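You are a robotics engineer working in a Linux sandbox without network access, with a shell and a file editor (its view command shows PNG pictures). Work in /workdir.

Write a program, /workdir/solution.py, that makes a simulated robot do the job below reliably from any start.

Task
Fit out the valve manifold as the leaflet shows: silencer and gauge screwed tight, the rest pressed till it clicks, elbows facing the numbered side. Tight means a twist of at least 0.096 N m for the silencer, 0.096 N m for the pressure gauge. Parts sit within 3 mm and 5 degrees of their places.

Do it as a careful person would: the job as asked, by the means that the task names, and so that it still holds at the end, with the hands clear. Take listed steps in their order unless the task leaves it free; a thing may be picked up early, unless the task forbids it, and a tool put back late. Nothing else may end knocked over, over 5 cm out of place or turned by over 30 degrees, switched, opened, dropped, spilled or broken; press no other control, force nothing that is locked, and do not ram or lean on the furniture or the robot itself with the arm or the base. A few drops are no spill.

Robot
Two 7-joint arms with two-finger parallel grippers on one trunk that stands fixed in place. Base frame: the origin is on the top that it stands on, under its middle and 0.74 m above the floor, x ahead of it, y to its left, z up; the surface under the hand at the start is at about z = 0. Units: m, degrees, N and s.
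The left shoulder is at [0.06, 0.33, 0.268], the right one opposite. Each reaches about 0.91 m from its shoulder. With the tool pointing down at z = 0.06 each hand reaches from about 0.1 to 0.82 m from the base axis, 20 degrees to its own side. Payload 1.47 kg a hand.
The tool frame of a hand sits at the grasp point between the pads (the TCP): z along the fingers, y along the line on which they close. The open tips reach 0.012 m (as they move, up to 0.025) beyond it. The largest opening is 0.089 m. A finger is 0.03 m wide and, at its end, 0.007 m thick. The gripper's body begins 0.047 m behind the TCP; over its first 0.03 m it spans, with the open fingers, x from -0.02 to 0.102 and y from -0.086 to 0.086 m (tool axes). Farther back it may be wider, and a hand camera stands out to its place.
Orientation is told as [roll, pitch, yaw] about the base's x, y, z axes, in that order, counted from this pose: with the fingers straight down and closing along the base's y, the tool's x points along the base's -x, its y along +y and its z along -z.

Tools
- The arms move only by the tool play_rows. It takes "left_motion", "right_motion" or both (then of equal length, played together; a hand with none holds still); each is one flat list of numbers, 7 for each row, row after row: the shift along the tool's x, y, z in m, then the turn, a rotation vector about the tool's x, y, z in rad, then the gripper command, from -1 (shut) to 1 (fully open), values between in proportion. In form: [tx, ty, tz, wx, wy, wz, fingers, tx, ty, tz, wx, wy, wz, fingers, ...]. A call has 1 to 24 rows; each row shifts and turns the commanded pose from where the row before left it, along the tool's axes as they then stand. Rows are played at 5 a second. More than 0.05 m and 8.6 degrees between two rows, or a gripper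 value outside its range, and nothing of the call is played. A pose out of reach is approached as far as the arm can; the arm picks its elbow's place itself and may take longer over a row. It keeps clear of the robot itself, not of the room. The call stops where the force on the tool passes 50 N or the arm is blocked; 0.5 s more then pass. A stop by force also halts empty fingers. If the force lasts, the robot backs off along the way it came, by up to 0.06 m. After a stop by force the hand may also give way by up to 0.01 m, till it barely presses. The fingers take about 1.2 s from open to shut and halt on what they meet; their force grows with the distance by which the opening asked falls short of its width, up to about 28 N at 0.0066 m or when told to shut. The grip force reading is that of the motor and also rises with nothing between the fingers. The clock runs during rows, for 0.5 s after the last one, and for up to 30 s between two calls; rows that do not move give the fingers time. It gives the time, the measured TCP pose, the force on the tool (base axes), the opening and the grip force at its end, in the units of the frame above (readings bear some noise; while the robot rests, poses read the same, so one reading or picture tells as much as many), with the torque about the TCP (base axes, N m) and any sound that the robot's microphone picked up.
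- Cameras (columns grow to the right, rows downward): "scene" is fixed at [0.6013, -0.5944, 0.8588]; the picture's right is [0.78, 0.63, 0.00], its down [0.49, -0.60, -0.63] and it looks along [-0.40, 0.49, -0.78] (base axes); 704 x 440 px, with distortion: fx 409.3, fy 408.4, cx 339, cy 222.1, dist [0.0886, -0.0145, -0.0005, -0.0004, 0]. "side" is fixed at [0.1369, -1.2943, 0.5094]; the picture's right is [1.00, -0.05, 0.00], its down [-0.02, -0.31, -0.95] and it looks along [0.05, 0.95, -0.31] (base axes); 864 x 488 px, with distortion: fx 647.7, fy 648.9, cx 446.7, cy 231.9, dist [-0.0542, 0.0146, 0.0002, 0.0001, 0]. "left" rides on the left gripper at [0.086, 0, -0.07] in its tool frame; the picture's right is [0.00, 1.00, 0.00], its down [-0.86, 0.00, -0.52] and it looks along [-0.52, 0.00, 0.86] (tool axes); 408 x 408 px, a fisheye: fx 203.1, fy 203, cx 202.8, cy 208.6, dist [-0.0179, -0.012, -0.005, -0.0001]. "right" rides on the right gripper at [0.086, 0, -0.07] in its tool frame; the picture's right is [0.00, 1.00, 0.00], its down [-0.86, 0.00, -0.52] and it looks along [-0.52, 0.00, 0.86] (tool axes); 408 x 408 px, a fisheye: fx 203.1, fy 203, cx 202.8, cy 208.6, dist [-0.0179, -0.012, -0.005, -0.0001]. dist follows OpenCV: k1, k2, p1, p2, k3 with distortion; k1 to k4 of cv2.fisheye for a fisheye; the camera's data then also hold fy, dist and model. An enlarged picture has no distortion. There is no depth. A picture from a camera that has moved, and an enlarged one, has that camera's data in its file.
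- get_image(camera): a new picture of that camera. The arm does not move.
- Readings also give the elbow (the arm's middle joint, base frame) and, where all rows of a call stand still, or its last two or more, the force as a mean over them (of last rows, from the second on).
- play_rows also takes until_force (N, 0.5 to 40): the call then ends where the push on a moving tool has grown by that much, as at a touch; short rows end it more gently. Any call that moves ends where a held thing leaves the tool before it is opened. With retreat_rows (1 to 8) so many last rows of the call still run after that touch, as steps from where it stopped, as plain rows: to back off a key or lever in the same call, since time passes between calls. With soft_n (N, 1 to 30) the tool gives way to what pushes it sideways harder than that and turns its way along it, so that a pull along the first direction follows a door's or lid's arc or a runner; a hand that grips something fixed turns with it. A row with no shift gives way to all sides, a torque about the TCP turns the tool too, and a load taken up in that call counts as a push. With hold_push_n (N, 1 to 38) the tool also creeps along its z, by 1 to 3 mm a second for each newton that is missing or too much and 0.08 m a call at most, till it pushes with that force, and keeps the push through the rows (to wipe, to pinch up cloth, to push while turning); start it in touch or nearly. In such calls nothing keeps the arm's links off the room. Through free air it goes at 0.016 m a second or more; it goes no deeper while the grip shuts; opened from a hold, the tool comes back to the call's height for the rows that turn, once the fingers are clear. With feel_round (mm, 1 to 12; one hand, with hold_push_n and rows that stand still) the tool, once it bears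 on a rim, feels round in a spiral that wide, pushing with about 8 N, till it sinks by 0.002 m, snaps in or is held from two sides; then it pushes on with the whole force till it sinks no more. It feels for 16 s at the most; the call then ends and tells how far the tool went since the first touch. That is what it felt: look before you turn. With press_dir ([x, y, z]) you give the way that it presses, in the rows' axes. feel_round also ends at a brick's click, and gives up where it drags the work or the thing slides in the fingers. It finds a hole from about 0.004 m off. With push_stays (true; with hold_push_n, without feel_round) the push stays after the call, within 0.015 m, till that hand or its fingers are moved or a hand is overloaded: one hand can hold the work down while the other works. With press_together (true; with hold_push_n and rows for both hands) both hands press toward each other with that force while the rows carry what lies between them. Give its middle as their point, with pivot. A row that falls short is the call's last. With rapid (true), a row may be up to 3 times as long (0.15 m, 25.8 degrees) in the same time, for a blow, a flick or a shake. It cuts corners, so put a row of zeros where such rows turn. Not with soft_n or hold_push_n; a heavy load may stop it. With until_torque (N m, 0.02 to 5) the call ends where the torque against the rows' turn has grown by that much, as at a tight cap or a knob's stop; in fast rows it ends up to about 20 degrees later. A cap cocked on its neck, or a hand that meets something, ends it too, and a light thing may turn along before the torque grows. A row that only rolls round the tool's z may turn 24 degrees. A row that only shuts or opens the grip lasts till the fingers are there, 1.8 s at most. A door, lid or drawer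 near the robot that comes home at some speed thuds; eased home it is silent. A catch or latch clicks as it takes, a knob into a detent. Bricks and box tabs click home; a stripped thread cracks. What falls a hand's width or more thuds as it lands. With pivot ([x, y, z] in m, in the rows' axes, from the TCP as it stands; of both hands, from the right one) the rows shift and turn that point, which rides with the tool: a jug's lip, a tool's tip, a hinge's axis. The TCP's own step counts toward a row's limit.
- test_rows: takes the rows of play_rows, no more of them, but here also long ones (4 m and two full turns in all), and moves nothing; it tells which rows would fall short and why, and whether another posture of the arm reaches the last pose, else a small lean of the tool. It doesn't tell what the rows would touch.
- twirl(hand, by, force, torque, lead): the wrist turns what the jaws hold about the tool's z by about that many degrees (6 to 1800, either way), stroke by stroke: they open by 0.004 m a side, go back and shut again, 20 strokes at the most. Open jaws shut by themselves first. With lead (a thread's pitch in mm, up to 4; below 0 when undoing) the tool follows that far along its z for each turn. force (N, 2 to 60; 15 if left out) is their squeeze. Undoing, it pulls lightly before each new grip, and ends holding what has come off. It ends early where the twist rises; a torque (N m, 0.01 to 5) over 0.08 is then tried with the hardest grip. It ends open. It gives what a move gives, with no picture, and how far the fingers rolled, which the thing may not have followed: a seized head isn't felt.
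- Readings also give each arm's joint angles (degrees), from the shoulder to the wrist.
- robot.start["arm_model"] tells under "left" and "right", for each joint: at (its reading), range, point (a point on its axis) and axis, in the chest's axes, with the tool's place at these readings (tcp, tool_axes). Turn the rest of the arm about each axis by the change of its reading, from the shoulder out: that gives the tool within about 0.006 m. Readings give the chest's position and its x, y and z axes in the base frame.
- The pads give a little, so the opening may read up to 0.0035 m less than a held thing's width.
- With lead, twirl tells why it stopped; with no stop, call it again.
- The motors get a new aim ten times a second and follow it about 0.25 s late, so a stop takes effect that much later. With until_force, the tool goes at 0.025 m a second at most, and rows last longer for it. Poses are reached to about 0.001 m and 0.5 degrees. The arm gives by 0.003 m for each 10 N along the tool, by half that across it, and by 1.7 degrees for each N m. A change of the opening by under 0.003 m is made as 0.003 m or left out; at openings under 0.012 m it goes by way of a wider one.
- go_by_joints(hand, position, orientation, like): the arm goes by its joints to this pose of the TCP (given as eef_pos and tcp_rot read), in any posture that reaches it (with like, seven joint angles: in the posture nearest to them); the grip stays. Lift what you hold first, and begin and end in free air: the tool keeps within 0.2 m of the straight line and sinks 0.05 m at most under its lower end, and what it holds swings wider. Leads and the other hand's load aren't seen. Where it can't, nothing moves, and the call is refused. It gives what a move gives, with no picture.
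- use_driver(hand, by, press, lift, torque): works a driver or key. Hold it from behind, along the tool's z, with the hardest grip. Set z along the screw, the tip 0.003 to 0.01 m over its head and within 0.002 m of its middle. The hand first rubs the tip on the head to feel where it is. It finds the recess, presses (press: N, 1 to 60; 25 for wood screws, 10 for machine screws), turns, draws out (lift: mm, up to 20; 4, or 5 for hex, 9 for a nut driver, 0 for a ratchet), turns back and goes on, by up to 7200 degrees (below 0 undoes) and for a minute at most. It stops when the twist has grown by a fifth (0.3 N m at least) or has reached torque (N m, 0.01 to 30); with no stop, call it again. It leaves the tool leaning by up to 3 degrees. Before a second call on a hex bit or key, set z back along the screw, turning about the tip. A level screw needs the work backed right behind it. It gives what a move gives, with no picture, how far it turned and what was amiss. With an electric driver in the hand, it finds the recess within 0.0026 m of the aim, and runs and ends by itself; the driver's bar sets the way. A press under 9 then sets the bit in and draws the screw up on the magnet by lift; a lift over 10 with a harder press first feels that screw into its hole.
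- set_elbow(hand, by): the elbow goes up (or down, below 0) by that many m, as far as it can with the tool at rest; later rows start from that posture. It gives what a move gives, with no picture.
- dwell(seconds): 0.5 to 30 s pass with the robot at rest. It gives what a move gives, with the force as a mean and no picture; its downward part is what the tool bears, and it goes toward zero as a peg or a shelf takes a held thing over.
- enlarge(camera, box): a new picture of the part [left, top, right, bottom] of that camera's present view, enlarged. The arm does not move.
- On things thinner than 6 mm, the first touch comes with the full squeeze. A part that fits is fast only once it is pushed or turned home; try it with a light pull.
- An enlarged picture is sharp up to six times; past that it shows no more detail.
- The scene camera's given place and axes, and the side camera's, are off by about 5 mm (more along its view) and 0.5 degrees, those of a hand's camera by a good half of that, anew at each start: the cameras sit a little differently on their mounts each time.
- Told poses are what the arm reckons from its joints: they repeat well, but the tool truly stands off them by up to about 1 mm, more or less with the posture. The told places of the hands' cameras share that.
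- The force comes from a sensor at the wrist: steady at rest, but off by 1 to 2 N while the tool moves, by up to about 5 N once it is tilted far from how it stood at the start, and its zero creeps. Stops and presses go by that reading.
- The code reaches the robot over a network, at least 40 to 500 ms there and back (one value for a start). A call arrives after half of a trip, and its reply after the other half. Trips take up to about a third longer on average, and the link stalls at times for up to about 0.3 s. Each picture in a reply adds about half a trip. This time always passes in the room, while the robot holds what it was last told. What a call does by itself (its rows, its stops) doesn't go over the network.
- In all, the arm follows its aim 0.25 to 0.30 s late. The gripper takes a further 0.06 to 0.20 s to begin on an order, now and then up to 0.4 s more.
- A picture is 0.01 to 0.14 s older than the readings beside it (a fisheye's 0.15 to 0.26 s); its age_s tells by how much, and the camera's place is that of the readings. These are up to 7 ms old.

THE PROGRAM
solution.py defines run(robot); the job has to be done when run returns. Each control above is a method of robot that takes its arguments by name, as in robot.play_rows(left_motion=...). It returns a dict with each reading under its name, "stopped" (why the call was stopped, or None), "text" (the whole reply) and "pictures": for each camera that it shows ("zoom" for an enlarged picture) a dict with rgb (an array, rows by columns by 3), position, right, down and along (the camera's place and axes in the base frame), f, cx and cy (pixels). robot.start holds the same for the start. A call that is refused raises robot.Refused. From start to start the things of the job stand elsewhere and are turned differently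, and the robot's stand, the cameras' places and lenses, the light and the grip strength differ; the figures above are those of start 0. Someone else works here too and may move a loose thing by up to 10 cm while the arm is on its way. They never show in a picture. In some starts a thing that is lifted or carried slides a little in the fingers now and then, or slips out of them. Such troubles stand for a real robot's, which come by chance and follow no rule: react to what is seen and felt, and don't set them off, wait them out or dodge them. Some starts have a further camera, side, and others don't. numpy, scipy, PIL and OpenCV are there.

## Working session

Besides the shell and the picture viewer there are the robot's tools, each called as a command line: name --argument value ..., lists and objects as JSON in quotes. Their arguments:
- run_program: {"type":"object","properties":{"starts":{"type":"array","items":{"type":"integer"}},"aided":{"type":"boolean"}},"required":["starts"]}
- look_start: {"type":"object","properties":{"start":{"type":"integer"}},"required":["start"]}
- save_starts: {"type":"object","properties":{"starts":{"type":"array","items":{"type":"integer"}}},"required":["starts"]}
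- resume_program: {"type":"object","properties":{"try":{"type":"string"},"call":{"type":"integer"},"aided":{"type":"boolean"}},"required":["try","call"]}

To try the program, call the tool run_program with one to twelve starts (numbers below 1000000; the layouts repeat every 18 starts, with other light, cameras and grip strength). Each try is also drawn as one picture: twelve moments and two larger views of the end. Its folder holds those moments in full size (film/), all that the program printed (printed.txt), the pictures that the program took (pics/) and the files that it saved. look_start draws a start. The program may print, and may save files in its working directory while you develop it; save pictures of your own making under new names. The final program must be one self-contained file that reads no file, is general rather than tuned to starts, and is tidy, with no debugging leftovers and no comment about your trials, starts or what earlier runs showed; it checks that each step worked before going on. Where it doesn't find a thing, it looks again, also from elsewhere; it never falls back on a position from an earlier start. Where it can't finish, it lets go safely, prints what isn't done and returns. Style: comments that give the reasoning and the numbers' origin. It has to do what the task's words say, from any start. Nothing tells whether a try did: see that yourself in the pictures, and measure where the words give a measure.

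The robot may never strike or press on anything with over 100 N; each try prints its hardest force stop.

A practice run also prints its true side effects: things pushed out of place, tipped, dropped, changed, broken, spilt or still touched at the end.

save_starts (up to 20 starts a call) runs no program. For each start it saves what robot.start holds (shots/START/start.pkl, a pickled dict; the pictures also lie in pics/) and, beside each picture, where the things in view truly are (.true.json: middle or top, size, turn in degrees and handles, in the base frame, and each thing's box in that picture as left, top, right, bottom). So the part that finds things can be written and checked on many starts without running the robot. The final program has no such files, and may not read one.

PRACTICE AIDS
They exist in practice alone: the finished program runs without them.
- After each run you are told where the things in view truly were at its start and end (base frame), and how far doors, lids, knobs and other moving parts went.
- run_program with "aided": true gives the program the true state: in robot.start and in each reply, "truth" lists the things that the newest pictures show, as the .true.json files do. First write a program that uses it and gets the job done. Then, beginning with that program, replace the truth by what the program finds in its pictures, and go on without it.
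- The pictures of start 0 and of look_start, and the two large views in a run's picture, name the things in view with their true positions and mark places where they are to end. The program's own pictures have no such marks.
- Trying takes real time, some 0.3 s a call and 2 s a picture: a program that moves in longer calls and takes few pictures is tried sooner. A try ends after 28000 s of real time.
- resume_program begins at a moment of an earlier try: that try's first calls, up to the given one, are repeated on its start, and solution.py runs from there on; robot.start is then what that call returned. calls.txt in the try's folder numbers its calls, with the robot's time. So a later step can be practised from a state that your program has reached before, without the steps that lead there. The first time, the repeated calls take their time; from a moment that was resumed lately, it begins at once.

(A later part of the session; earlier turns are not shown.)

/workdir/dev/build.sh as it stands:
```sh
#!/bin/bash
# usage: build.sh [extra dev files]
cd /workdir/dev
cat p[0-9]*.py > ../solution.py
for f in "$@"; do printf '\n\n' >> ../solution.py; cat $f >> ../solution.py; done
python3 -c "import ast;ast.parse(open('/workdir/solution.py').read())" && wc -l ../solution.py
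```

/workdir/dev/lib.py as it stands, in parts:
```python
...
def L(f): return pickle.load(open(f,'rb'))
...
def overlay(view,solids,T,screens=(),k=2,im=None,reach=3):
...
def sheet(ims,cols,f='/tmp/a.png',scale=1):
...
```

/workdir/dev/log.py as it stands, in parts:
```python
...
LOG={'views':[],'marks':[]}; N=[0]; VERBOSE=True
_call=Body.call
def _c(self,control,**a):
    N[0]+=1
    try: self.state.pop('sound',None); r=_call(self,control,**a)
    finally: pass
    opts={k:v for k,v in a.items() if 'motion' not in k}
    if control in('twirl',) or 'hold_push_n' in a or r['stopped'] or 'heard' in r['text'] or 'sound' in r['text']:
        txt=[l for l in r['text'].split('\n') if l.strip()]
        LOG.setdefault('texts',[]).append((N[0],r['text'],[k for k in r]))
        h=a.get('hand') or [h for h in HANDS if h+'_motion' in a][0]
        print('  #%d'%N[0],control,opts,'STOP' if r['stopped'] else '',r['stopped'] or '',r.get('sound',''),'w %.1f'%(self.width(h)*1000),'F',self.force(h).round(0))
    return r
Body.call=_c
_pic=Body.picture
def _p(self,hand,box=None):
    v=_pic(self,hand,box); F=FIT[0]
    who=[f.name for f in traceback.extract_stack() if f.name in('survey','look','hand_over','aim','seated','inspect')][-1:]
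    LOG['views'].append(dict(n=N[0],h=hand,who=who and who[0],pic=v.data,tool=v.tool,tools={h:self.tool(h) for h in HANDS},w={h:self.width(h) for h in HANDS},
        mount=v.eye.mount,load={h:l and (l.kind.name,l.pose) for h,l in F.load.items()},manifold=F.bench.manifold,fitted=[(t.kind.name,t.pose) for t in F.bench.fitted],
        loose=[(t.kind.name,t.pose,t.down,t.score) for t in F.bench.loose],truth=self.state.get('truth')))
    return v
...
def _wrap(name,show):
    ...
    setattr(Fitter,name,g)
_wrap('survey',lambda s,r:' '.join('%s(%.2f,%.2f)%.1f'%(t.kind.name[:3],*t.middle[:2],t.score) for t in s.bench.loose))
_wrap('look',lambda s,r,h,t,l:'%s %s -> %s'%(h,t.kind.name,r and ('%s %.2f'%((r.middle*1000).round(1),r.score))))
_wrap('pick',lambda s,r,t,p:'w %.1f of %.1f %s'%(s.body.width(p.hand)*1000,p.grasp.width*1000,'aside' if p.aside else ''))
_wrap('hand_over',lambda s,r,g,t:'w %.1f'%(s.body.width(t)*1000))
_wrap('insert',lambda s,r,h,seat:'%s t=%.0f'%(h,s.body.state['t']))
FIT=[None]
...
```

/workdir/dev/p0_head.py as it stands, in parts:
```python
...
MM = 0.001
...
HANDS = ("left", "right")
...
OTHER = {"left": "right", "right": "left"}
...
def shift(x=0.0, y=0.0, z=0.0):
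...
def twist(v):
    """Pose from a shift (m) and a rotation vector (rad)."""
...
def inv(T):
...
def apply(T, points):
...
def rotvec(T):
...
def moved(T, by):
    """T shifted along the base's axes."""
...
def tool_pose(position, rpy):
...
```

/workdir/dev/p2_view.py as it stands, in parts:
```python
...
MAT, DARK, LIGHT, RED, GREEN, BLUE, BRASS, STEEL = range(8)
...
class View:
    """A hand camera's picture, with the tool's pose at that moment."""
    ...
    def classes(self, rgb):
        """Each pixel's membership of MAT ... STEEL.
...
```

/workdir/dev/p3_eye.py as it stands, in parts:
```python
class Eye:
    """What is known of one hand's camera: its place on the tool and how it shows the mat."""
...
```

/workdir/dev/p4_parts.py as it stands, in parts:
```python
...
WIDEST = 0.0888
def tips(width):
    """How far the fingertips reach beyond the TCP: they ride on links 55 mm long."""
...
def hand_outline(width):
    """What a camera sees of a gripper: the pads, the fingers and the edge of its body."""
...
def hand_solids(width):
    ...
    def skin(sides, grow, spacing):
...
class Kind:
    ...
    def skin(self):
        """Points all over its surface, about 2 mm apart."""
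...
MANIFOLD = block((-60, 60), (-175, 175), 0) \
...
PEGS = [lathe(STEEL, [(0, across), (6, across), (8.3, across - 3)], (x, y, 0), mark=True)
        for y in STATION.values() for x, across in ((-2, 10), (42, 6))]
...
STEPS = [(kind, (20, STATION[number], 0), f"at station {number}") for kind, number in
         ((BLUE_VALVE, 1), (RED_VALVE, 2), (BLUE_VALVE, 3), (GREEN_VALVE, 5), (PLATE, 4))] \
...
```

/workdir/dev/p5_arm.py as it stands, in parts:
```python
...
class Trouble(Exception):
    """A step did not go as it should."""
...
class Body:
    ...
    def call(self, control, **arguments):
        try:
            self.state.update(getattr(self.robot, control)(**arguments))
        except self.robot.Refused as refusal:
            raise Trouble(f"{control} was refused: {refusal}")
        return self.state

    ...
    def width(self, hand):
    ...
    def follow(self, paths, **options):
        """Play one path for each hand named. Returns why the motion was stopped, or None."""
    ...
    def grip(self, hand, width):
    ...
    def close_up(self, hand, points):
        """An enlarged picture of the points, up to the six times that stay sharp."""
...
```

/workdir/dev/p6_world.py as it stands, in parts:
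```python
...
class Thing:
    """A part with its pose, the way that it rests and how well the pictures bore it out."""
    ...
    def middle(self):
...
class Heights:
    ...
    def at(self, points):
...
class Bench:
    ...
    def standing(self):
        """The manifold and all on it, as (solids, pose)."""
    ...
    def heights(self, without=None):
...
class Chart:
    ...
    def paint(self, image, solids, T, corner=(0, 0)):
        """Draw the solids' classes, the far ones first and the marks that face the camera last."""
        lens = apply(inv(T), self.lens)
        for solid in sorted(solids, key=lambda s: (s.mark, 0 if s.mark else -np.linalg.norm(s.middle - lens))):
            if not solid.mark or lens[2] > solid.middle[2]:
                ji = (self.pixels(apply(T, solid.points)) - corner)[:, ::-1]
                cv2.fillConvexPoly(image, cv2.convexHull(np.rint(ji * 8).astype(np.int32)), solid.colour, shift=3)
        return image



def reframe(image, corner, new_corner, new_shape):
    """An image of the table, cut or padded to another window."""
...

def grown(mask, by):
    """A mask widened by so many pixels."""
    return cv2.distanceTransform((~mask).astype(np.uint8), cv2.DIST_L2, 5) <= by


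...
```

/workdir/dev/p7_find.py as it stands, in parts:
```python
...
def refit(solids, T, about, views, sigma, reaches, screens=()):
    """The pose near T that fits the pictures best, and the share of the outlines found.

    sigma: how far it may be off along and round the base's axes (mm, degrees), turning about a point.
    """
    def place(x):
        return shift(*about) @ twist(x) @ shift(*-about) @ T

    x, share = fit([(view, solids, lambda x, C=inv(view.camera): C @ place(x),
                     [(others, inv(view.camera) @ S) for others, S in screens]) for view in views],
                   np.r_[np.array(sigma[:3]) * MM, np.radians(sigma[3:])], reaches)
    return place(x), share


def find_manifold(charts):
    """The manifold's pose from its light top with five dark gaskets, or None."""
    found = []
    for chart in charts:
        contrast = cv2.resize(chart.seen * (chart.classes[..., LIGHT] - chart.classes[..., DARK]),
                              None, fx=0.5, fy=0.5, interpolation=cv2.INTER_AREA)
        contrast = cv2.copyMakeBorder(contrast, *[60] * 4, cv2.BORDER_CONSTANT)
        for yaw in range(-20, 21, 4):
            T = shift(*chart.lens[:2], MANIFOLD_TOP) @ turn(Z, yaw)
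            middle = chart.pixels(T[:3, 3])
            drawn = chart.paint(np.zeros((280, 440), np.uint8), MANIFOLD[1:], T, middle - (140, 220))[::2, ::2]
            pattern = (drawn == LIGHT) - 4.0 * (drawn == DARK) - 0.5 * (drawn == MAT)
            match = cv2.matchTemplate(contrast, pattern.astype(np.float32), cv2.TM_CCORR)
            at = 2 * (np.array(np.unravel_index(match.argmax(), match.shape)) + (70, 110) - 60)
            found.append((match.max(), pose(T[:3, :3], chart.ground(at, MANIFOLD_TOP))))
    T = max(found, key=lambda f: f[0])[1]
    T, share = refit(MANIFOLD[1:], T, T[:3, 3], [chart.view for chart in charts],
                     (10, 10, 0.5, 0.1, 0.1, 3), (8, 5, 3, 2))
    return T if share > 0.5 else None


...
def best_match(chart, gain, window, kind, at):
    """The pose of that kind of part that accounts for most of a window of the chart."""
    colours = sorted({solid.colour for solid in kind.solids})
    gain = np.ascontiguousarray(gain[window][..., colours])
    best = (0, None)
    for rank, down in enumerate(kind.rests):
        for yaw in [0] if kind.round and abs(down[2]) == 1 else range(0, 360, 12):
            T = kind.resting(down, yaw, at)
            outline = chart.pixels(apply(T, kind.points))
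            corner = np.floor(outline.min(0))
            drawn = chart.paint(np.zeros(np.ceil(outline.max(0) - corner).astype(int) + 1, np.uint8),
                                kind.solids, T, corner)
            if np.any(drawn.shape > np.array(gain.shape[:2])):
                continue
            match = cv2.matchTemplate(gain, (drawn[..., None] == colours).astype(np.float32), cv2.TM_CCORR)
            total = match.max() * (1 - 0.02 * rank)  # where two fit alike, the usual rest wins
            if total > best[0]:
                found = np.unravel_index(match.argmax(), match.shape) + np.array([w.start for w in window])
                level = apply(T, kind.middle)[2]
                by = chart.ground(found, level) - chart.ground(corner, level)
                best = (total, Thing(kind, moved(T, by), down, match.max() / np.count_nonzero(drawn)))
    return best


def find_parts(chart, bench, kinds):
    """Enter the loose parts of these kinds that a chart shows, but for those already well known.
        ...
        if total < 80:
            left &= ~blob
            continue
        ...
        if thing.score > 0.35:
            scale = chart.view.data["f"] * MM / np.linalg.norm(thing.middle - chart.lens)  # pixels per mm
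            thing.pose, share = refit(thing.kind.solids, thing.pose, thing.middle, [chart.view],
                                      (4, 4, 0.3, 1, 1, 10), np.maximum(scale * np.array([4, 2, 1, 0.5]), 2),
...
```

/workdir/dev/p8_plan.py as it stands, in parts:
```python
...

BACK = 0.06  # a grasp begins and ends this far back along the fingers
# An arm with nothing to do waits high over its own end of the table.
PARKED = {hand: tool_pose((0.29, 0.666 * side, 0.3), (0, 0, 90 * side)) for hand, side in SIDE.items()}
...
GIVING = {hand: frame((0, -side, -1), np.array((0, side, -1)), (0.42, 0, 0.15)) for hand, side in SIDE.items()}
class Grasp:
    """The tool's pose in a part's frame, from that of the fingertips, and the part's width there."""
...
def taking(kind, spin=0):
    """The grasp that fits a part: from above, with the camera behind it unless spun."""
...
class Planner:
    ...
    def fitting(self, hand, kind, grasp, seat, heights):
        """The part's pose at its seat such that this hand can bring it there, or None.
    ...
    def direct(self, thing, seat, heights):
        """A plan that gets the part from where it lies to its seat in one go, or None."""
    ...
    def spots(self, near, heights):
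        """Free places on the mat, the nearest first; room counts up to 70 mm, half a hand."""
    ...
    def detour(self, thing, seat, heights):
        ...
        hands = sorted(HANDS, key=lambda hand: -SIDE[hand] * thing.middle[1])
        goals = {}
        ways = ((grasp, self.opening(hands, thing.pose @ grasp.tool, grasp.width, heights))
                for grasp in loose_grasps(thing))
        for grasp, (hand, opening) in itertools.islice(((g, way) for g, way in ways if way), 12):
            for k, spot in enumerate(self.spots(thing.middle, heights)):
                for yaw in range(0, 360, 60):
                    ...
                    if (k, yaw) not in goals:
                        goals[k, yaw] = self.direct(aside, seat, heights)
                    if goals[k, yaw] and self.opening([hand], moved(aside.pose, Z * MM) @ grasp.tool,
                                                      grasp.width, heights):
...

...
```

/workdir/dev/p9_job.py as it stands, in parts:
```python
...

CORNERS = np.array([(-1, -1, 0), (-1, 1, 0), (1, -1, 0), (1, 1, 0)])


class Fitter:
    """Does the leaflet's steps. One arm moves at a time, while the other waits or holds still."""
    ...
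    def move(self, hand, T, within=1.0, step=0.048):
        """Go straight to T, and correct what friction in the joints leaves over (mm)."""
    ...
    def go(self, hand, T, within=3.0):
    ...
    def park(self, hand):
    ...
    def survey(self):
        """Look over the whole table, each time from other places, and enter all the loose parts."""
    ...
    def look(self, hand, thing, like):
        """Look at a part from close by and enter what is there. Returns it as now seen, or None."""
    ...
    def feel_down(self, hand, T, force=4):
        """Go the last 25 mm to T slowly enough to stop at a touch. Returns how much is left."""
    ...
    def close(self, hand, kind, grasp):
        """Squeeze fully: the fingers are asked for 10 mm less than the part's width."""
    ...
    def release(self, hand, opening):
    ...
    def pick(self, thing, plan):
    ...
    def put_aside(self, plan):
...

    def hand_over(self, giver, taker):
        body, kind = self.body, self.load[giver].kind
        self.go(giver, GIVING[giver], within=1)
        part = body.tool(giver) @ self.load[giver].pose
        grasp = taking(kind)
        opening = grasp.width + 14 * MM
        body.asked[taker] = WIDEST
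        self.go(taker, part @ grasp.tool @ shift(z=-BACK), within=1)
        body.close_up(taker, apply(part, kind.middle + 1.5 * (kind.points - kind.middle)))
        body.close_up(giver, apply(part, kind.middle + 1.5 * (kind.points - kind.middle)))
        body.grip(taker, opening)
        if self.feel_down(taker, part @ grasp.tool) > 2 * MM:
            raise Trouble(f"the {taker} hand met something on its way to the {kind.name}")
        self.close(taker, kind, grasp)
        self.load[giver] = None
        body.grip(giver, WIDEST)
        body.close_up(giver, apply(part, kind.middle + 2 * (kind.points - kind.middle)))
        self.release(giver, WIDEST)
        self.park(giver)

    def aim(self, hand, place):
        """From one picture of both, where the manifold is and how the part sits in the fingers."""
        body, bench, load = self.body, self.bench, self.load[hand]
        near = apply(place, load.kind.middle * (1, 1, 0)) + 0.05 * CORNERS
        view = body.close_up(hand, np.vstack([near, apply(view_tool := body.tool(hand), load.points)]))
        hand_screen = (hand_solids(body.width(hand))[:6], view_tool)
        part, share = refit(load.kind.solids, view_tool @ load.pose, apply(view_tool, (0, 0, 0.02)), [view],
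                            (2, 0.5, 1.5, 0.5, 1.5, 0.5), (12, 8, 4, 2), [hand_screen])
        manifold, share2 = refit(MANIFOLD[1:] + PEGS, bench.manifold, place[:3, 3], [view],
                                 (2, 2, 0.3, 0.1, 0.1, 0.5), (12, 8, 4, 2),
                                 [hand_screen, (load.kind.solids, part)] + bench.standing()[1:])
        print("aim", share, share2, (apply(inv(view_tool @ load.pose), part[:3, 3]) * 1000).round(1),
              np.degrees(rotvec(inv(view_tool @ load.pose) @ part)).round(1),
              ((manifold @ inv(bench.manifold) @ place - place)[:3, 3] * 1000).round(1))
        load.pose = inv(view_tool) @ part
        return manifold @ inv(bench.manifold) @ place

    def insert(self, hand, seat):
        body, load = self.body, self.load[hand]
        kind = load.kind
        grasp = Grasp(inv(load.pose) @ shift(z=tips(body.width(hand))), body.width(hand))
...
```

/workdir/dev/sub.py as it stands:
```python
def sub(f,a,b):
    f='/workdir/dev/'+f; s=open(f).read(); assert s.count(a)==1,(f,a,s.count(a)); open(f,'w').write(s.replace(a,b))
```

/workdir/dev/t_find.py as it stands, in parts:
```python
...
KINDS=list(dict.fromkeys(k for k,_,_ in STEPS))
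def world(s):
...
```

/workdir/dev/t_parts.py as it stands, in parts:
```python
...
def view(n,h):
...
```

```bash
cd /workdir; grep -v survey runs/014_start18/printed.txt | head -40 | cut -c1-230; python3 - <<'E'
import pickle
D=pickle.load(open('/workdir/runs/014_start18/log.pkl','rb'))
n,t,k=D['texts'][0]; print(t); print(k)
print([(v['n'],v['who'][0]) for v in D['views'] if v['who']!='survey'])
E
```

```text
#20-22 look left blue valve -> [463.8 300.4   9.6] 0.77
#22-29 pick w 72.0 of 72.0 
#29-48 hand_over w 20.2
aim 0.9255385994911194 0.8037348985671997 [-0.   0.1 -2.9] [-0.2 -0.7  0.1] [ 0.1 -0.9 -0.2]
  #56 play_rows {'hold_push_n': 32, 'feel_round': 4} STOP stopped in row 10 (right hand): it sank and bears again, or is held from two sides; the commanded pose is now the measured one  w 20.2 F [1. 0. 0.]
left over [-1.2  0.6 -3.7]
#48-58 insert right t=146
#58-63 look left red valve -> [429.4  78.    9.7] 0.73
#63-67 look right red valve -> [429.9  77.4   9.8] 0.64
#67-70 look left red valve -> [429.7  76.9   9.7] 0.73
#70-77 pick w 72.0 of 72.2 aside
  #81 play_rows {'until_force': 3} STOP stopped in row 9 (left hand): the force on the tool changed by as much as was asked; the commanded pose now lies on the row's line, as far along as the tool got  w 72.0 F [-1. -0.  1.]
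#83-85 look left red valve -> [438.9  59.4   9.6] 0.78
#85-92 pick w 72.0 of 72.2 aside
  #97 play_rows {'until_force': 3} STOP stopped in row 9 (left hand): the force on the tool changed by as much as was asked; the commanded pose now lies on the row's line, as far along as the tool got  w 72.0 F [-0.  0.  0.]
#99-101 look left red valve -> [440.2  59.6   9.6] 0.77
#101-106 pick w 72.0 of 72.2 aside
  #111 play_rows {'until_force': 3} STOP stopped in row 9 (left hand): the force on the tool changed by as much as was asked; the commanded pose now lies on the row's line, as far along as the tool got  w 72.0 F [0. 1. 0.]
#113-115 look left red valve -> [439.   60.    9.6] 0.77
#115-120 pick w 72.0 of 72.2 aside
  #123 play_rows {'until_force': 3} STOP stopped in row 9 (left hand): the force on the tool changed by as much as was asked; the commanded pose now lies on the row's line, as far along as the tool got  w 72.0 F [-1.  0.  0.]
#125-129 look right blue valve -> [165.5 182.3   9.6] 0.64
#129-135 pick w 72.0 of 72.0 
#135-153 hand_over w 20.2
aim 0.9238297343254089 0.7985538840293884 [-0.   0.1 -1.4] [-0.3 -0.4  0.1] [ 0.  -0.8 -0.2]
  #159 play_rows {'hold_push_n': 32, 'feel_round': 4} STOP stopped in row 10 (left hand): it sank and bears again, or is held from two sides; the commanded pose is now the measured one  w 20.2 F [-1.  0.  2.]
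left over [-0.8  0.2 -2.2]
#153-161 insert left t=359
#254-258 look left green valve -> [348.2 307.4   9.6] 0.74
#258-263 pick w 72.0 of 72.0 
#263-279 hand_over w 20.2
aim 0.706481397151947 0.8504629731178284 [ 0.9  0.2 -3.1] [-0.2 -0.8  0.1] [-0.3 -1.2 -0.2]
  #284 play_rows {'hold_push_n': 32, 'feel_round': 4} STOP stopped in row 10 (right hand): it sank and bears again, or is held from two sides; the commanded pose is now the measured one  w 20.2 F [0. 0. 1.]
left over [-1.1  0.8 -3.9]
#279-286 insert right t=762
#378-383 look left blanking plate -> [296.1 425.9   8.9] 0.64
  #390 play_rows {} STOP stopped in row 3 (left hand): the held thing left the tool; the commanded pose is now the measured one  w 10.1 F [-0.  0.  0.]
#390     ~~~~~~~~~^^^^^^^^^^^^^^^^^^^^^^^^^^^^^^^^^^^^^^^^^^^^^^^^^^^^^^^^^^^^^^^^^^
  File "solution.py", line 1141, in move
    self.check(hand, self.body.line(hand, T, step))
t: 143.5
left_eef_pos: [0.2916, 0.6657, 0.3016]
left_tcp_rot: [0.3, -0.1, 89.9]
left_contact_force: [-0.1, 0.7, 0.1]
left_mean force: [-0.13, 0.69, 0.19]
left_torque: [-0.1, -0.01, 0.0]
left_grip_width: 0.0889
left_grasp_force: 0.0
left_joint angles: [-41.9, -14.1, -11.8, 119.2, -3.3, 74.7, -142.6]
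left_elbow: [0.0369, 0.3241, 0.565]
right_eef_pos: [0.3069, 0.12, 0.0648]
right_tcp_rot: [0.2, 1.0, -179.9]
right_contact_force: [0.7, 0.3, 0.3]
right_mean force: [-0.56, -2.53, 10.75]
right_torque: [0.04, -0.01, 0.03]
right_grip_width: 0.0202
right_grasp_force: 25.9
right_joint angles: [52.9, 21.5, 8.9, 118.3, -6.6, 40.3, 66.2]
right_elbow: [0.1471, -0.201, 0.5222]
right joints allow a turn about the tool's z of: [150.0, -270.0]
the right tool went since the first touch: [-0.0005, -0.0006, -0.0094]
chest position: [-0.0001, 0.0, 0.268]
chest axes: [[1.0, 0.0, 0.0], [0.0, 1.0, 0.0], [0.0, 0.0, 1.0]]
heard: snap
stopped in row 10 (right hand): it sank and bears again, or is held from two sides; the commanded pose is now the measured one
['stopped', 'text', 't', 'left_eef_pos', 'left_tcp_rot', 'left_contact_force', 'left_torque', 'left_grip_width', 'left_grasp_force', 'left_joint angles', 'left_elbow', 'right_eef_pos', 'right_tcp_rot', 'right_contact_force', 'right_torque', 'right_grip_width', 'right_grasp_force', 'right_joint angles', 'right_elbow', 'chest position', 'chest axes', 'truth', 'pictures', 'arm_model', 'left_mean force', 'right_mean force', "right joints allow a turn about the tool's z of", 'right hand out of reach, approached as far as the arm can', "left joints allow a turn about the tool's z of", 'taken', '1.28 times; it has an f, cx and cy of its own', '2.78 times; it has an f, cx and cy of its own', '2.69 times; it has an f, cx and cy of its own', '1.11 times; it has an f, cx and cy of its own', '0.47 times; it has an f, cx and cy of its own', 'left hand out of reach, approached as far as the arm can', '2.21 times; it has an f, cx and cy of its own', 'the right tool went since the first touch', 'heard', 'stopped in row 10 (right hand)']
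[(22, 'l'), (35, 'h'), (36, 'h'), (43, 'h'), (52, 'a'), (63, 'l'), (67, 'l'), (70, 'l'), (85, 'l'), (101, 'l'), (115, 'l'), (129, 'l'), (139, 'h'), (140, 'h'), (148, 'h'), (155, 'a'), (258, 'l'), (268, 'h'), (269, 'h'), (275, 'h'), (282, 'a'), (383, 'l')]
```

```bash
cd /workdir; cat >> dev/lib.py <<'E'
KIND={k.name:k for k,_,_ in STEPS}
def logged(run):
    D=L(glob.glob(f'/workdir/runs/{run}*/log.pkl')[-1]); st=D['start']
    eyes={h:Eye(st['pictures'][h],tool_pose(st[h+'_eef_pos'],st[h+'_tcp_rot'])) for h in HANDS} if 'left' in st['pictures'] and 'right' in st['pictures'] else None
    for h,e in eyes.items(): e.mount=D['mounts'][h]; e.mat=D['mats'][h]
    for v in D['views']: v['view']=View(v['pic'],v['tool'],eyes[v['h']])
    return D,{v['n']:v for v in D['views']}
def show(v,k=1): return cv2.resize(np.clip(255*(v.rgb/255)**0.75,0,255).astype(np.uint8),None,fx=k,fy=k,interpolation=cv2.INTER_CUBIC)
E
cat > /tmp/d.py <<'E'
exec(open('/workdir/dev/lib.py').read())
D,V=logged('014'); print(V[35]['pic']['rgb'].shape)
sheet([show(V[n]['view']) for n in (35,36,43,52,139,148,282,383)],4,scale=1500/4/V[35]['pic']['rgb'].shape[0])
E
python3 /tmp/d.py; sed -n 383,391p runs/014_start18/calls.txt
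```

```text
(408, 408, 3)
383 1087.6 s enlarge
384 1091.0 s play_rows
385 1092.0 s play_rows
386 1093.0 s play_rows
387 1094.1 s play_rows
388 1096.7 s play_rows
389 1098.3 s play_rows
390 1099.7 s play_rows
```

View /tmp/a.png

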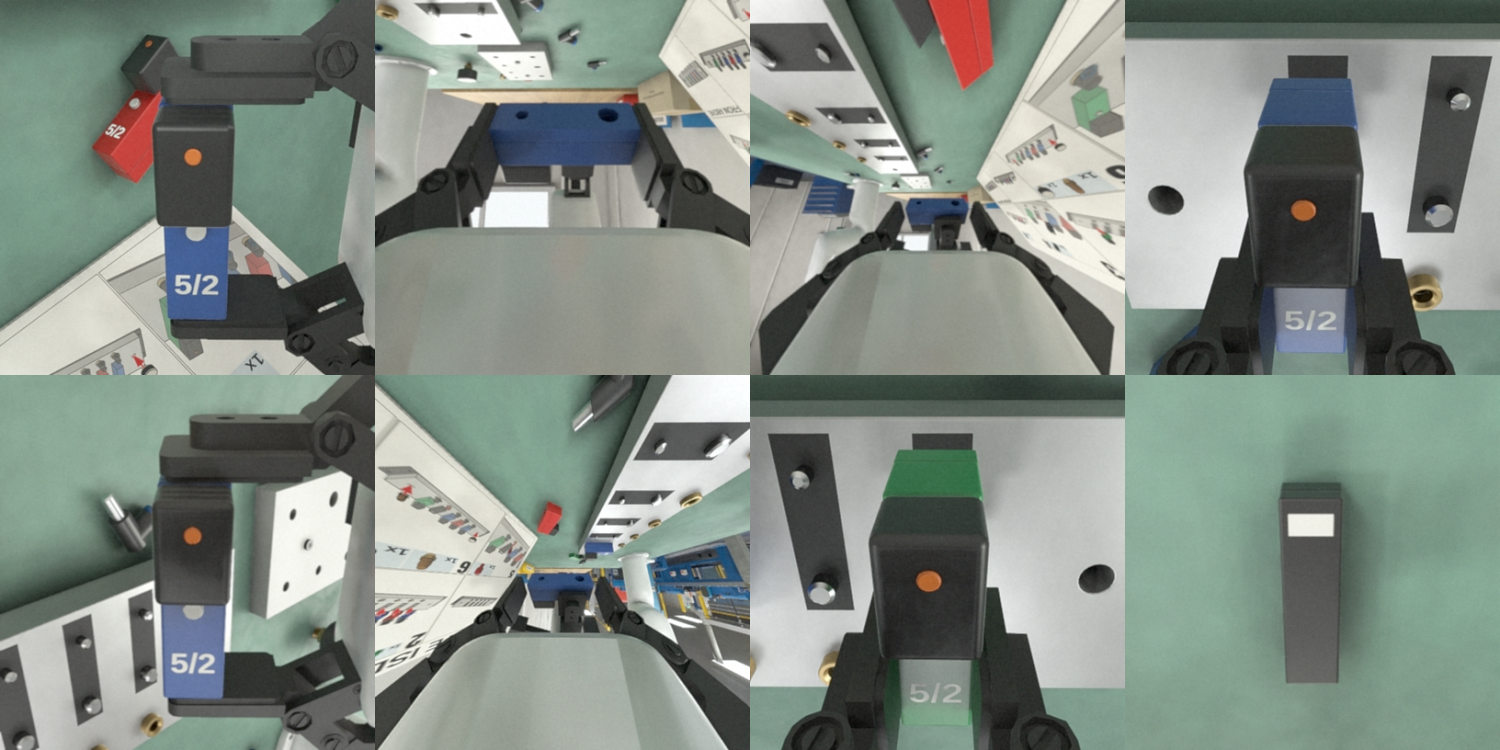

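```bash
cd /workdir; cat > /tmp/d.py <<'E'
exec(open('/workdir/dev/lib.py').read())
np.set_printoptions(suppress=True,linewidth=150)
D,V=logged('014'); ims=[]
def rel(A,B,about): return ((apply(inv(A)@B,about)-about)*1000).round(1),np.degrees(rotvec(inv(A)@B)).round(1)
for n in (35,36,139,140,268,269,52,155,282):
    v=V[n]; g=[h for h in HANDS if v['load'][h]][0]; kind=KIND[v['load'][g][0]]; part=v['tools'][g]@v['load'][g][1]; view=v['view']
    scr=[(hand_outline(v['w'][g]),v['tools'][g])]
    T,sh=refit(kind.solids,part,apply(part,kind.middle),[view],(3,3,3,2,2,2),(12,8,4,2,2),scr)
    F,sh2=refit(hand_outline(v['w'][g])[:6],v['tools'][g],v['tools'][g][:3,3],[view],(3,3,3,.5,.5,.5),(12,8,4,2,2),[(kind.solids,T)])
    print(n,v['who'],v['h'],'holder',g,'part',*rel(part,T,kind.middle),round(sh,2),'fingers',*rel(v['tools'][g],F,np.array([0,0,0.02])),round(sh2,2))
    if n in (35,36,52,282):
        C=inv(view.camera); im=overlay(view,kind.solids,C@T,[(s,C@S) for s,S in scr],k=1); ims.append(overlay(view,hand_outline(v['w'][g])[:6],C@F,[(kind.solids,C@T)],k=1,im=im))
sheet(ims,4,scale=0.95)
E
python3 /tmp/d.py
```

```text
35 hand_over right holder left part [ 0.1 -0.5 -2. ] [-1.  -0.9  0.1] 0.93 fingers [ 1.7 -0.   0.3] [-0.1 -0.   0. ] 0.37
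36 hand_over left holder left part [-0.5  1.4  1.5] [ 0.9  0.3 -0.9] 0.9 fingers [ 1.   0.1 -2.7] [-0.1  0.   0. ] 0.66
139 hand_over left holder right part [-1.1 -1.  -2.1] [-1.1 -0.3 -0.5] 0.83 fingers [ 0.5 -0.1 -0.4] [ 0.1 -0.  -0.1] 0.41
140 hand_over right holder right part [0.2 1.8 1.5] [-1.3 -0.3 -0.2] 0.94 fingers [ 0.8  0.1 -2.3] [-0.   0.   0.1] 0.61
268 hand_over right holder left part [ 0.9 -0.2 -2.5] [-0.9 -0.9 -0.4] 0.86 fingers [ 2.1 -0.8  0.4] [-0.1 -0.  -0. ] 0.41
269 hand_over left holder left part [-0.5  1.8  1.3] [ 0.1  0.  -0.9] 0.99 fingers [ 1.   0.  -2.7] [-0.   0.  -0.1] 0.64
52 aim right holder right part [-0.4  0.2 -3. ] [-0.4 -0.7  0.1] 0.95 fingers [-0.2 -0.3  0.6] [-0.   0.  -0.1] 0.24
155 aim left holder left part [-0.3  0.1 -1.4] [-0.6 -0.4  0.2] 0.95 fingers [-1.4  0.   1.3] [-0.  0.  0.] 0.25
282 aim right holder right part [ 0.4  0.3 -3.5] [-0.3 -1.2 -0.1] 0.74 fingers [ 1.7  0.9 -2. ] [-0.   0.  -0.1] 0.13
```

View /tmp/a.png

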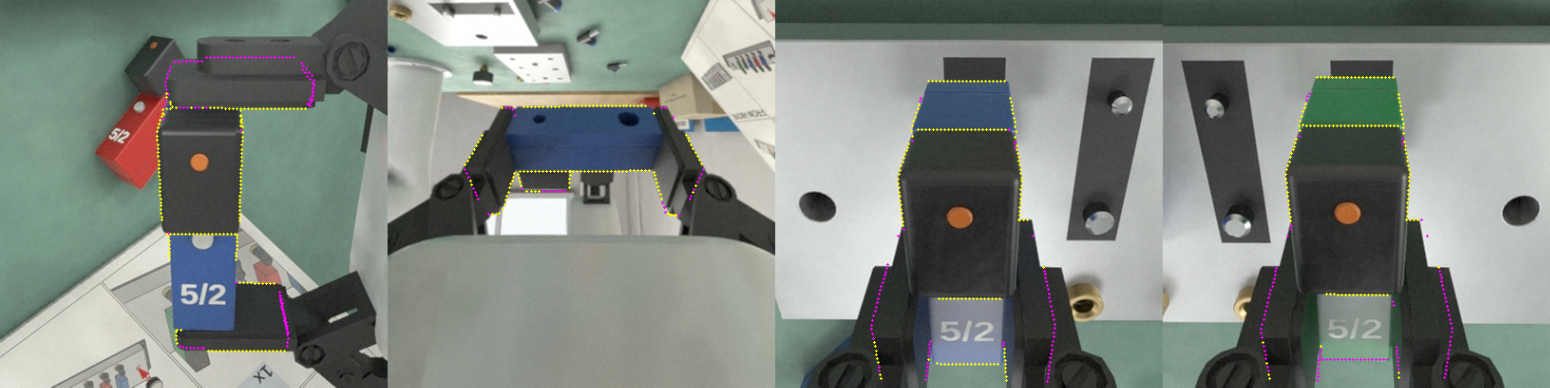

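```bash
cd /workdir; python3 - <<'E'
exec(open('/workdir/dev/sub.py').read())
sub('p7_find.py','''    sigma: how far it may be off along and round the base's axes (mm, degrees), turning about a point.
    """
    def place(x):
        return shift(*about) @ twist(x) @ shift(*-about) @ T
''','''    sigma: how far it may be off along and round the axes of the frame `about` (mm, degrees).
    """
    def place(x):
        return about @ twist(x) @ inv(about) @ T
''')
sub('p7_find.py','refit(MANIFOLD[1:], T, T[:3, 3], ','refit(MANIFOLD[1:], T, T, ')
sub('p7_find.py','thing.pose, thing.middle, [chart.view]','thing.pose, shift(*thing.middle), [chart.view]')
sub('p5_arm.py','''        try:
            self.state.update(getattr(self.robot, control)(**arguments))
''','''        try:
            self.state.update({"heard": ""}, **getattr(self.robot, control)(**arguments))
''')
sub('p8_plan.py','''                        goals[k, yaw] = self.direct(aside, seat, heights)
''','''                        # The plan from there must also hold if the part lands 8 mm off.
                        goals[k, yaw] = all(self.direct(Thing(aside.kind, moved(aside.pose, off), aside.down),
                                                        seat, heights) for off in 8 * MM * CORNERS)
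''')
sub('p8_plan.py','''        goals = {}
''','''        goals, spots = {}, self.spots(thing.middle, heights)
''')
sub('p8_plan.py','enumerate(self.spots(thing.middle, heights))','enumerate(spots)')
sub('p8_plan.py','''BACK = 0.06 ''','''CORNERS = np.array([(-1, -1, 0), (-1, 1, 0), (1, -1, 0), (1, 1, 0)])
BACK = 0.06 ''')
s=open('/workdir/dev/p9_job.py').read()
s=s.replace('CORNERS = np.array([(-1, -1, 0), (-1, 1, 0), (1, -1, 0), (1, 1, 0)])\n\n\n','')
a=s.index('    def hand_over'); 
s=s[:a]+'''    def hand_over(self, giver, taker):
        body, kind = self.body, self.load[giver].kind
        self.go(giver, GIVING[giver], within=1)
        part = body.tool(giver) @ self.load[giver].pose
        grasp = taking(kind)
        body.asked[taker] = WIDEST
        self.go(taker, part @ grasp.tool @ shift(z=-BACK), within=1)
        # The giver's pads centre the part along its x; between them it may have slid and turned.
        view = body.close_up(taker, apply(part, kind.middle + 1.5 * (kind.points - kind.middle)))
        old = part
        part, share = refit(kind.solids, part, part @ shift(z=0.01), [view], (0.7, 3, 3, 6, 0.5, 0.5),
                            (20, 12, 6, 3, 2), [(hand_outline(body.width(giver)), body.tool(giver))])
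        print("   pass %.2f" % share, (apply(inv(old) @ part, (0, 0, 0.01)) * 1000 - (0, 0, 10)).round(1),
              np.degrees(rotvec(inv(old) @ part)).round(1))
        body.close_up(giver, apply(part, kind.middle + 1.2 * (kind.points - kind.middle)))
        body.grip(taker, grasp.width + 14 * MM)
        if self.feel_down(taker, part @ grasp.tool) > 2 * MM:
            raise Trouble(f"the {taker} hand met something on its way to the {kind.name}")
        self.close(taker, kind, grasp)
        self.load[taker].pose = moved(inv(grasp.tool), Z * apply(inv(body.tool(taker)), (part @ grasp.tool)[:3, 3])[2])
        self.release(giver, WIDEST)
        self.park(giver)

    def aim(self, hand, place):
        """From one picture of both, where the manifold is and how the part sits in the fingers."""
        body, bench, load, tool = self.body, self.bench, self.load[hand], self.body.tool(hand)
        near = apply(place, load.kind.middle * (1, 1, 0)) + 0.04 * CORNERS
        view = body.close_up(hand, np.vstack([near, apply(tool, load.points)]))
        fingers = (hand_solids(body.width(hand))[:6], tool)
        part, share = refit(load.kind.solids, tool @ load.pose, tool @ shift(z=0.02), [view],
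                            (2, 0.5, 0.7, 0.5, 1.5, 0.5), (12, 8, 4, 2), [fingers])
        manifold, share2 = refit(MANIFOLD[1:] + PEGS, bench.manifold, place, [view],
                                 (2, 2, 0.3, 0.1, 0.1, 0.5), (12, 8, 4, 2),
                                 [fingers, (load.kind.solids, part)] + bench.standing()[1:])
        print("   aim %.2f %.2f" % (share, share2), (apply(inv(tool @ load.pose), part[:3, 3]) * 1000).round(1),
              np.degrees(rotvec(inv(tool @ load.pose) @ part)).round(1),
              ((manifold @ inv(bench.manifold) @ place - place)[:3, 3] * 1000).round(1))
        load.pose = inv(tool) @ part
        return manifold @ inv(bench.manifold) @ place

    def insert(self, hand, seat):
        body, load = self.body, self.load[hand]
        kind = load.kind
        grasp = Grasp(inv(load.pose) @ shift(z=tips(body.width(hand))), body.width(hand))
        place = self.planner.fitting(hand, kind, grasp, seat, self.bench.heights())
        entry = self.bench.fixed.at(apply(place, kind.skin[kind.skin[:, 2] < MM] * 1.5)).max() - seat[2, 3]
        self.go(hand, moved(place, (entry + 0.02) * Z) @ inv(load.pose), within=1)
        place = self.aim(hand, place)
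        T = place @ inv(load.pose)
        self.move(hand, moved(T, (entry + 0.002) * Z), within=0.5)
        body.follow({hand: [body.tool(hand)] * 10}, hold_push_n=8 if kind.thread else 32, feel_round=4)
        print("   left over", ((body.tool(hand) @ load.pose - place)[:3, 3] * 1000).round(1))
        if kind.thread:
            for _ in range(3):
                body.call("twirl", hand=hand, by=1080, force=25, torque=0.15, lead=1.3)
                print("   left over", ((body.tool(hand) @ load.pose - place)[:3, 3] * 1000).round(1))
                body.close_up(hand, apply(place, kind.middle + 1.5 * (kind.points - kind.middle)))
        self.release(hand, grasp.width + 12 * MM)
        body.close_up(hand, apply(place, kind.middle + 1.5 * (kind.points - kind.middle)))
        self.bench.fitted.append(Thing(kind, place))

    def step(self, kind, seat):
        """One go at a step: returns with the part fitted, or with it shifted or seen anew."""
        bench, planner = self.bench, self.planner
        things = sorted((thing for thing in bench.loose if thing.kind is kind), key=lambda thing: -thing.score)
        if not things:
            return self.survey()
        thing = things[0]
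        plan = planner.plan(thing, seat)
        if plan is None:
            raise Trouble(f"no grasp is free on the {kind.name}")
        for _ in HANDS:  # what one hand sees may call for the other
            looker = plan.hand
            thing = self.look(looker, thing, thing.pose @ plan.grasp.tool)
            plan = thing and planner.plan(thing, seat)
            if not plan:
                return None
            if plan.hand == looker:
                break
        self.park(OTHER[plan.hand])
        self.pick(thing, plan)
        if plan.aside:
            return self.put_aside(plan)
        if plan.fitter != plan.hand:
            self.hand_over(plan.hand, plan.fitter)
        return self.insert(plan.fitter, seat)

    def clear(self):
        """After a trouble: empty both hands and take them away."""
        for hand in HANDS:
            if np.linalg.norm(self.body.tool(hand)[:3, 3] - PARKED[hand][:3, 3]) > 0.02:
                self.release(hand, self.body.width(hand) + 8 * MM)
        for hand in HANDS:
            self.park(hand)

    def work(self):
        self.survey()
        for number, (kind, place, where) in enumerate(STEPS):
            for _ in range(6):
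                try:
                    self.step(kind, self.bench.place(place))
                except Trouble as trouble:
                    print(f"{kind.name} {where}: {trouble}")
                    self.clear()
                    self.survey()
                if len(self.bench.fitted) > number:
                    break
            else:
                return
        for hand in HANDS:
            self.park(hand)


def run(robot):
    Fitter(robot).work()
'''
open('/workdir/dev/p9_job.py','w').write(s)
s=open('/workdir/dev/log.py').read()
a=s.index('def _c('); b=s.index('Body.call=_c')
s=s[:a]+'''def _c(self,control,**a):
    N[0]+=1
    r=_call(self,control,**a); lines=r['text'].split('\\n')
    far=[l for l in lines if 'out of reach' in l]
    touch='until_force' in a and r['stopped'] and 'changed by' in r['stopped']
    if control=='twirl' or 'hold_push_n' in a or (r['stopped'] and not touch) or r['heard'] or far:
        LOG.setdefault('texts',[]).append((N[0],r['text']))
        h=a.get('hand') or [h for h in HANDS if h+'_motion' in a][0]
        extra=[l for l in lines if not l.startswith(('t:','left_','right_','chest','stopped in','heard')) and 'joints allow' not in l]
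        print('   #%d'%N[0],(r['stopped'] or '').split('; the comm')[0].split('hand): ')[-1],'|',r['heard'],'|',' '.join(extra).replace('tool went since the first touch','went'))
    return r
'''+s[b:]
s=s.replace("'aim','seated'","'aim','insert','seated'").replace("_wrap('hand_over',lambda s,r,g,t:'w %.1f'%(s.body.width(t)*1000))\n","")
s=s.replace("' '.join('%s(%.2f,%.2f)%.1f'%(t.kind.name[:3],*t.middle[:2],t.score) for t in s.bench.loose)","' '.join('%s%.1f'%(t.kind.name[:3],t.score) for t in s.bench.loose)")
open('/workdir/dev/log.py','w').write(s)
E
dev/build.sh log.py
cat > /tmp/d.py <<'E'
__name__='x'
exec(open('/workdir/dev/t_find.py').read())
import cProfile,pstats
def f():
    D,charts,B,tt=world(18)
    for c in charts: find_parts(c,B,KINDS)
cProfile.run('f()','/tmp/prof'); pstats.Stats('/tmp/prof').sort_stats('tottime').print_stats(12)
E
python3 /tmp/d.py | tail -18 | cut -c1-150
```

```text
1402 ../solution.py
   Ordered by: internal time
   List reduced from 376 to 12 due to restriction <12>

   ncalls  tottime  percall  cumtime  percall filename:lineno(function)
     7982   11.402    0.001   11.402    0.001 {matchTemplate}
    80095    0.924    0.000    0.924    0.000 {method 'reduce' of 'numpy.ufunc' objects}
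        8    0.501    0.063   15.984    1.998 sol:864(find_parts)
    12843    0.454    0.000    1.069    0.000 sol:91(crossing)
      115    0.427    0.004   14.394    0.125 sol:840(best_match)
       82    0.405    0.005    0.405    0.005 {distanceTransform}
        8    0.321    0.040    2.135    0.267 sol:721(__init__)
    59900    0.319    0.000    0.328    0.000 sol:49(apply)
    33098    0.316    0.000    0.316    0.000 sol:748(pixels)
     5792    0.257    0.000    0.535    0.000 sol:194(pixels)
```

```bash
cd /workdir; python3 - <<'E'
exec(open('/workdir/dev/sub.py').read())
sub('p7_find.py','''    gain = np.ascontiguousarray(gain[window][..., colours])
''','''    gain = halved(gain[window][..., colours])
''')
sub('p7_find.py','''            drawn = chart.paint(np.zeros(np.ceil(outline.max(0) - corner).astype(int) + 1, np.uint8),
                                kind.solids, T, corner)
            if np.any(drawn.shape > np.array(gain.shape[:2])):
                continue
            match = cv2.matchTemplate(gain, (drawn[..., None] == colours).astype(np.float32), cv2.TM_CCORR)
''','''            drawn = chart.paint(np.zeros(np.ceil(outline.max(0) - corner).astype(int) + 2, np.uint8),
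                                kind.solids, T, corner)
            pattern = halved(drawn[..., None] == colours)
            if np.any(np.greater(pattern.shape, gain.shape)):
                continue
            match = 4 * cv2.matchTemplate(gain, pattern, cv2.TM_CCORR)
''')
sub('p7_find.py','found = np.unravel_index(match.argmax(), match.shape) + np.array([w.start for w in window])',
 'found = 2 * np.array(np.unravel_index(match.argmax(), match.shape)) + [w.start for w in window]')
sub('p7_find.py','''        contrast = cv2.resize(chart.seen * (chart.classes[..., LIGHT] - chart.classes[..., DARK]),
                              None, fx=0.5, fy=0.5, interpolation=cv2.INTER_AREA)
''','''        contrast = halved(chart.seen * (chart.classes[..., LIGHT] - chart.classes[..., DARK]))
''')
sub('p6_world.py','''def grown(''','''def halved(image):
    high, wide = image.shape[0] // 2, image.shape[1] // 2
    return cv2.resize(image[:2 * high, :2 * wide].astype(np.float32), (wide, high), interpolation=cv2.INTER_AREA)


def grown(''')
sub('p6_world.py','''        return image



def''','''        return image


def''')
E
python3 dev/t_find.py 18 48 46 > /tmp/o1 2>&1 & python3 dev/t_find.py 50 51 53 >/tmp/o2 2>&1; wait; cat /tmp/o1 /tmp/o2 | grep -v "lean\|\[\]" ; dev/build.sh log.py
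```

```text
== 18 [299.8  30.9  31.6] [4.4 0.6 0.5] 9.4
   12 blu 0.79 1mm r0|gre 0.87 1mm r0|blu 0.56 5mm r0|bla 0.58 1mm r0|red 0.79 2mm r0|elb 0.54 2mm r0|sto 0.82 1mm r0|gau 0.51 1mm r0|sil 0.84 3mm r0|elb 0.45 3mm r0|elb 0.47 2mm r0|elb 0.43 1mm r0
== 48 [251.4 179.7  31.8] [3.  0.5 0.5] 8.3
   12 blu 0.86 3mm r0|gre 0.77 2mm r0|red 0.80 2mm r0|bla 0.60 2mm r0|sto 0.81 3mm r0|elb 0.60 1mm r0|blu 0.82 2mm r0|gau 0.51 1mm r0|elb 0.56 2mm r0|sil 0.85 3mm r0|elb 0.43 1mm r0|elb 0.39 2mm r0
   MISSED [('supply carton', [0.675, -0.33, 0.05])]
== 46 [301.1 130.7  31.8] [2.  0.3 0.4] 7.4
   12 gre 0.80 4mm r0|blu 0.86 2mm r0|bla 0.54 1mm r0|red 0.83 2mm r0|elb 0.49 3mm r0|elb 0.46 1mm r0|elb 0.46 1mm r0|blu 0.82 2mm r0|sil 0.74 5mm r0|gau 0.45 2mm r2|sto 0.68 3mm r0|elb 0.50 2mm r0
== 50 [250.7  81.5  31.8] [3.4 0.4 0.6] 9.2
   12 blu 0.78 2mm r0|blu 0.81 1mm r0|gre 0.56 2mm r0|sto 0.79 2mm r0|bla 0.53 3mm r0|sil 0.92 3mm r0|red 0.85 1mm r0|gau 0.56 3mm r0|elb 0.64 5mm r0|elb 0.52 3mm r0|elb 0.51 2mm r0|elb 0.49 3mm r0
== 51 [ 248.8 -220.    31.6] [2.5 0.4 0.4] 7.9
   12 gau 0.55 2mm r1|elb 0.52 1mm r0|sto 0.75 1mm r0|elb 0.48 2mm r0|blu 0.82 0mm r0|elb 0.54 1mm r0|sil 0.83 3mm r0|elb 0.44 7mm r0|gre 0.68 1mm r0|blu 0.86 0mm r0|bla 0.56 1mm r0|red 0.83 1mm r0
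== 53 [251.  178.7  31.8] [1.9 0.6 0.5] 6.5
   12 red 0.78 2mm r0|blu 0.65 2mm r0|gre 0.75 0mm r0|blu 0.84 1mm r0|bla 0.61 1mm r0|gau 0.51 2mm r1|sto 0.78 1mm r0|sil 0.89 2mm r0|elb 0.63 2mm r0|elb 0.57 3mm r0|elb 0.44 1mm r0|elb 0.40 1mm r0
    stopper [0.092 0.026 0.007] NO PLAN 0.4s
1406 ../solution.py
```

run_program --starts '[18]' --aided true

```text
start 18: the program ran to its end; ended at 369 s after 155 calls; force stops 0; side effects: none; picture: runs/015_start18/film.png
truly, at the start (base frame, m): solenoid valve middle [0.464, 0.3, 0.01], turned -128.0 degrees; solenoid valve middle [0.43, 0.078, 0.01], turned 3.0 degrees; solenoid valve middle [0.165, 0.183, 0.01], turned 14.0 degrees; blanking plate middle [0.295, 0.426, 0.009], turned -8.0 degrees; solenoid valve middle [0.348, 0.308, 0.01], turned 8.0 degrees; elbow fitting middle [0.431, -0.173, 0.007], turned 139.0 degrees; elbow fitting middle [0.085, -0.208, 0.007], turned -160.0 degrees; elbow fitting middle [0.394, -0.076, 0.007], turned 120.0 degrees; elbow fitting middle [0.489, -0.317, 0.007], turned 114.0 degrees; port stopper middle [0.312, -0.447, 0.007], turned -65.0 degrees; pressure gauge middle [0.205, -0.324, 0.02], turned 154.0 degrees; silencer middle [0.256, -0.411, 0.008], turned -27.0 degrees; leaflet middle [0.641, -0.041, 0.133], turned -76.0 degrees
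truly, at the end (base frame, m): solenoid valve middle [0.32, 0.12, 0.056], turned -90.0 degrees; solenoid valve middle [0.32, 0.075, 0.055], turned -90.0 degrees; solenoid valve middle [0.165, 0.183, 0.01], turned 14.0 degrees; blanking plate middle [0.295, 0.426, 0.009], turned -8.0 degrees; solenoid valve middle [0.348, 0.308, 0.01], turned 8.0 degrees; elbow fitting middle [0.431, -0.173, 0.007], turned 139.0 degrees; elbow fitting middle [0.085, -0.208, 0.007], turned -160.0 degrees; elbow fitting middle [0.394, -0.076, 0.007], turned 120.0 degrees; elbow fitting middle [0.489, -0.317, 0.007], turned 114.0 degrees; port stopper middle [0.312, -0.447, 0.007], turned -65.0 degrees; pressure gauge middle [0.205, -0.324, 0.02], turned 154.0 degrees; silencer middle [0.256, -0.411, 0.008], turned -27.0 degrees
ed as far as the arm can: row 1
#51-55 look left blue valve -> [461.9 299.7   9.6] 0.74
#55-62 pick w 72.0 of 72.0 
   pass 0.91 [ 0.3 -0.7 -2.2] [-1.9 -0.4 -0.3]
   aim 0.95 0.71 [ 0.6  0.1 -0. ] [ 0.  -0.7  0.1] [ 0.2 -1.1 -0.2]
   #84 it sank and bears again, or is held from two sides | snap | the right went: [-0.0006, -0.0007, -0.0055]
   left over [-1.   0.5 -0.6]
#77-87 insert right t=212
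#87-91 look left red valve -> [429.5  78.    9.7] 0.73
#91-94 look right red valve -> [429.7  77.6   9.8] 0.64
#95-102 pick w 72.0 of 72.0 aside
#110-112 look left red valve -> [440.4  60.3   9.6] 0.81
#112-119 pick w 72.4 of 72.0 
   pass 0.92 [ 0.1  1.3 -3.4] [-5.5 -0.1  0.1]
   aim 0.87 0.74 [0.  0.1 0.5] [-0.1 -0.2  0. ] [-0.2 -1.2 -0.3]
   #144 it sank and bears again, or is held from two sides | snap | the right went: [-0.0002, -0.0001, -0.0106]
   left over [-0.2  0.3 -5.8]
#137-147 insert right t=358
   #148  |  | right hand out of reach, approached as far as the arm can: row 8 (row 8: the arm would meet the other arm; short by 0.004 m and 1.0 degrees)
   #149  |  | right hand out of reach, approached as far as the arm can: row 1 (row 1: the arm would meet the other arm; short by 0.01 m and 2.0 degrees)
   #150  |  | right hand out of reach, approached as far as the arm can: row 1 (row 1: the arm would meet the other arm; short by 0.01 m and 2.0 degrees)
   #151  |  | right hand out of reach, approached as far as the arm can: row 1 (row 1: the arm would meet the other arm; short by 0.01 m and 2.0 degrees)
blue valve at station 3: the right hand does not get to [0.16 0.18 0.1 ]
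   #153  |  | right hand out of reach, approached as far as the arm can: row 2 (row 2: the arm would meet the other arm; short by 0.019 m and 0.0 degrees)
   #154  |  | right hand out of reach, approached as far as the arm can: row 1 (row 1: the arm would meet the other arm; short by 0.018 m and 0.0 degrees)
   #155  |  | right hand out of reach, approached as far as the arm can: row 1 (row 1: the arm would meet the other arm; short by 0.019 m and 0.0 degrees)
#155     ~~~~~~~~~~~~^^^^^^^^^^^^^^^^^^^^^^^^^^^^^^^^^^^^^^
  File "solution.py", line 1227, in release
    self.move(hand, self.body.tool(hand) @ shift(z=-BACK), within=5)
    ~~~~~~~~~^^^^^^^^^^^^^^^^^^^^^^^^^^^^^^^^^^^^^^^^^^^^^^^^^^^^^^^
  File "solution.py", line 1147, in move
    raise Trouble(f"the {hand} hand does not get to {T[:3, 3].round(2)}")
<run_path>.Trouble: the right hand does not get to [0.17 0.18 0.16]

cpu 47
```

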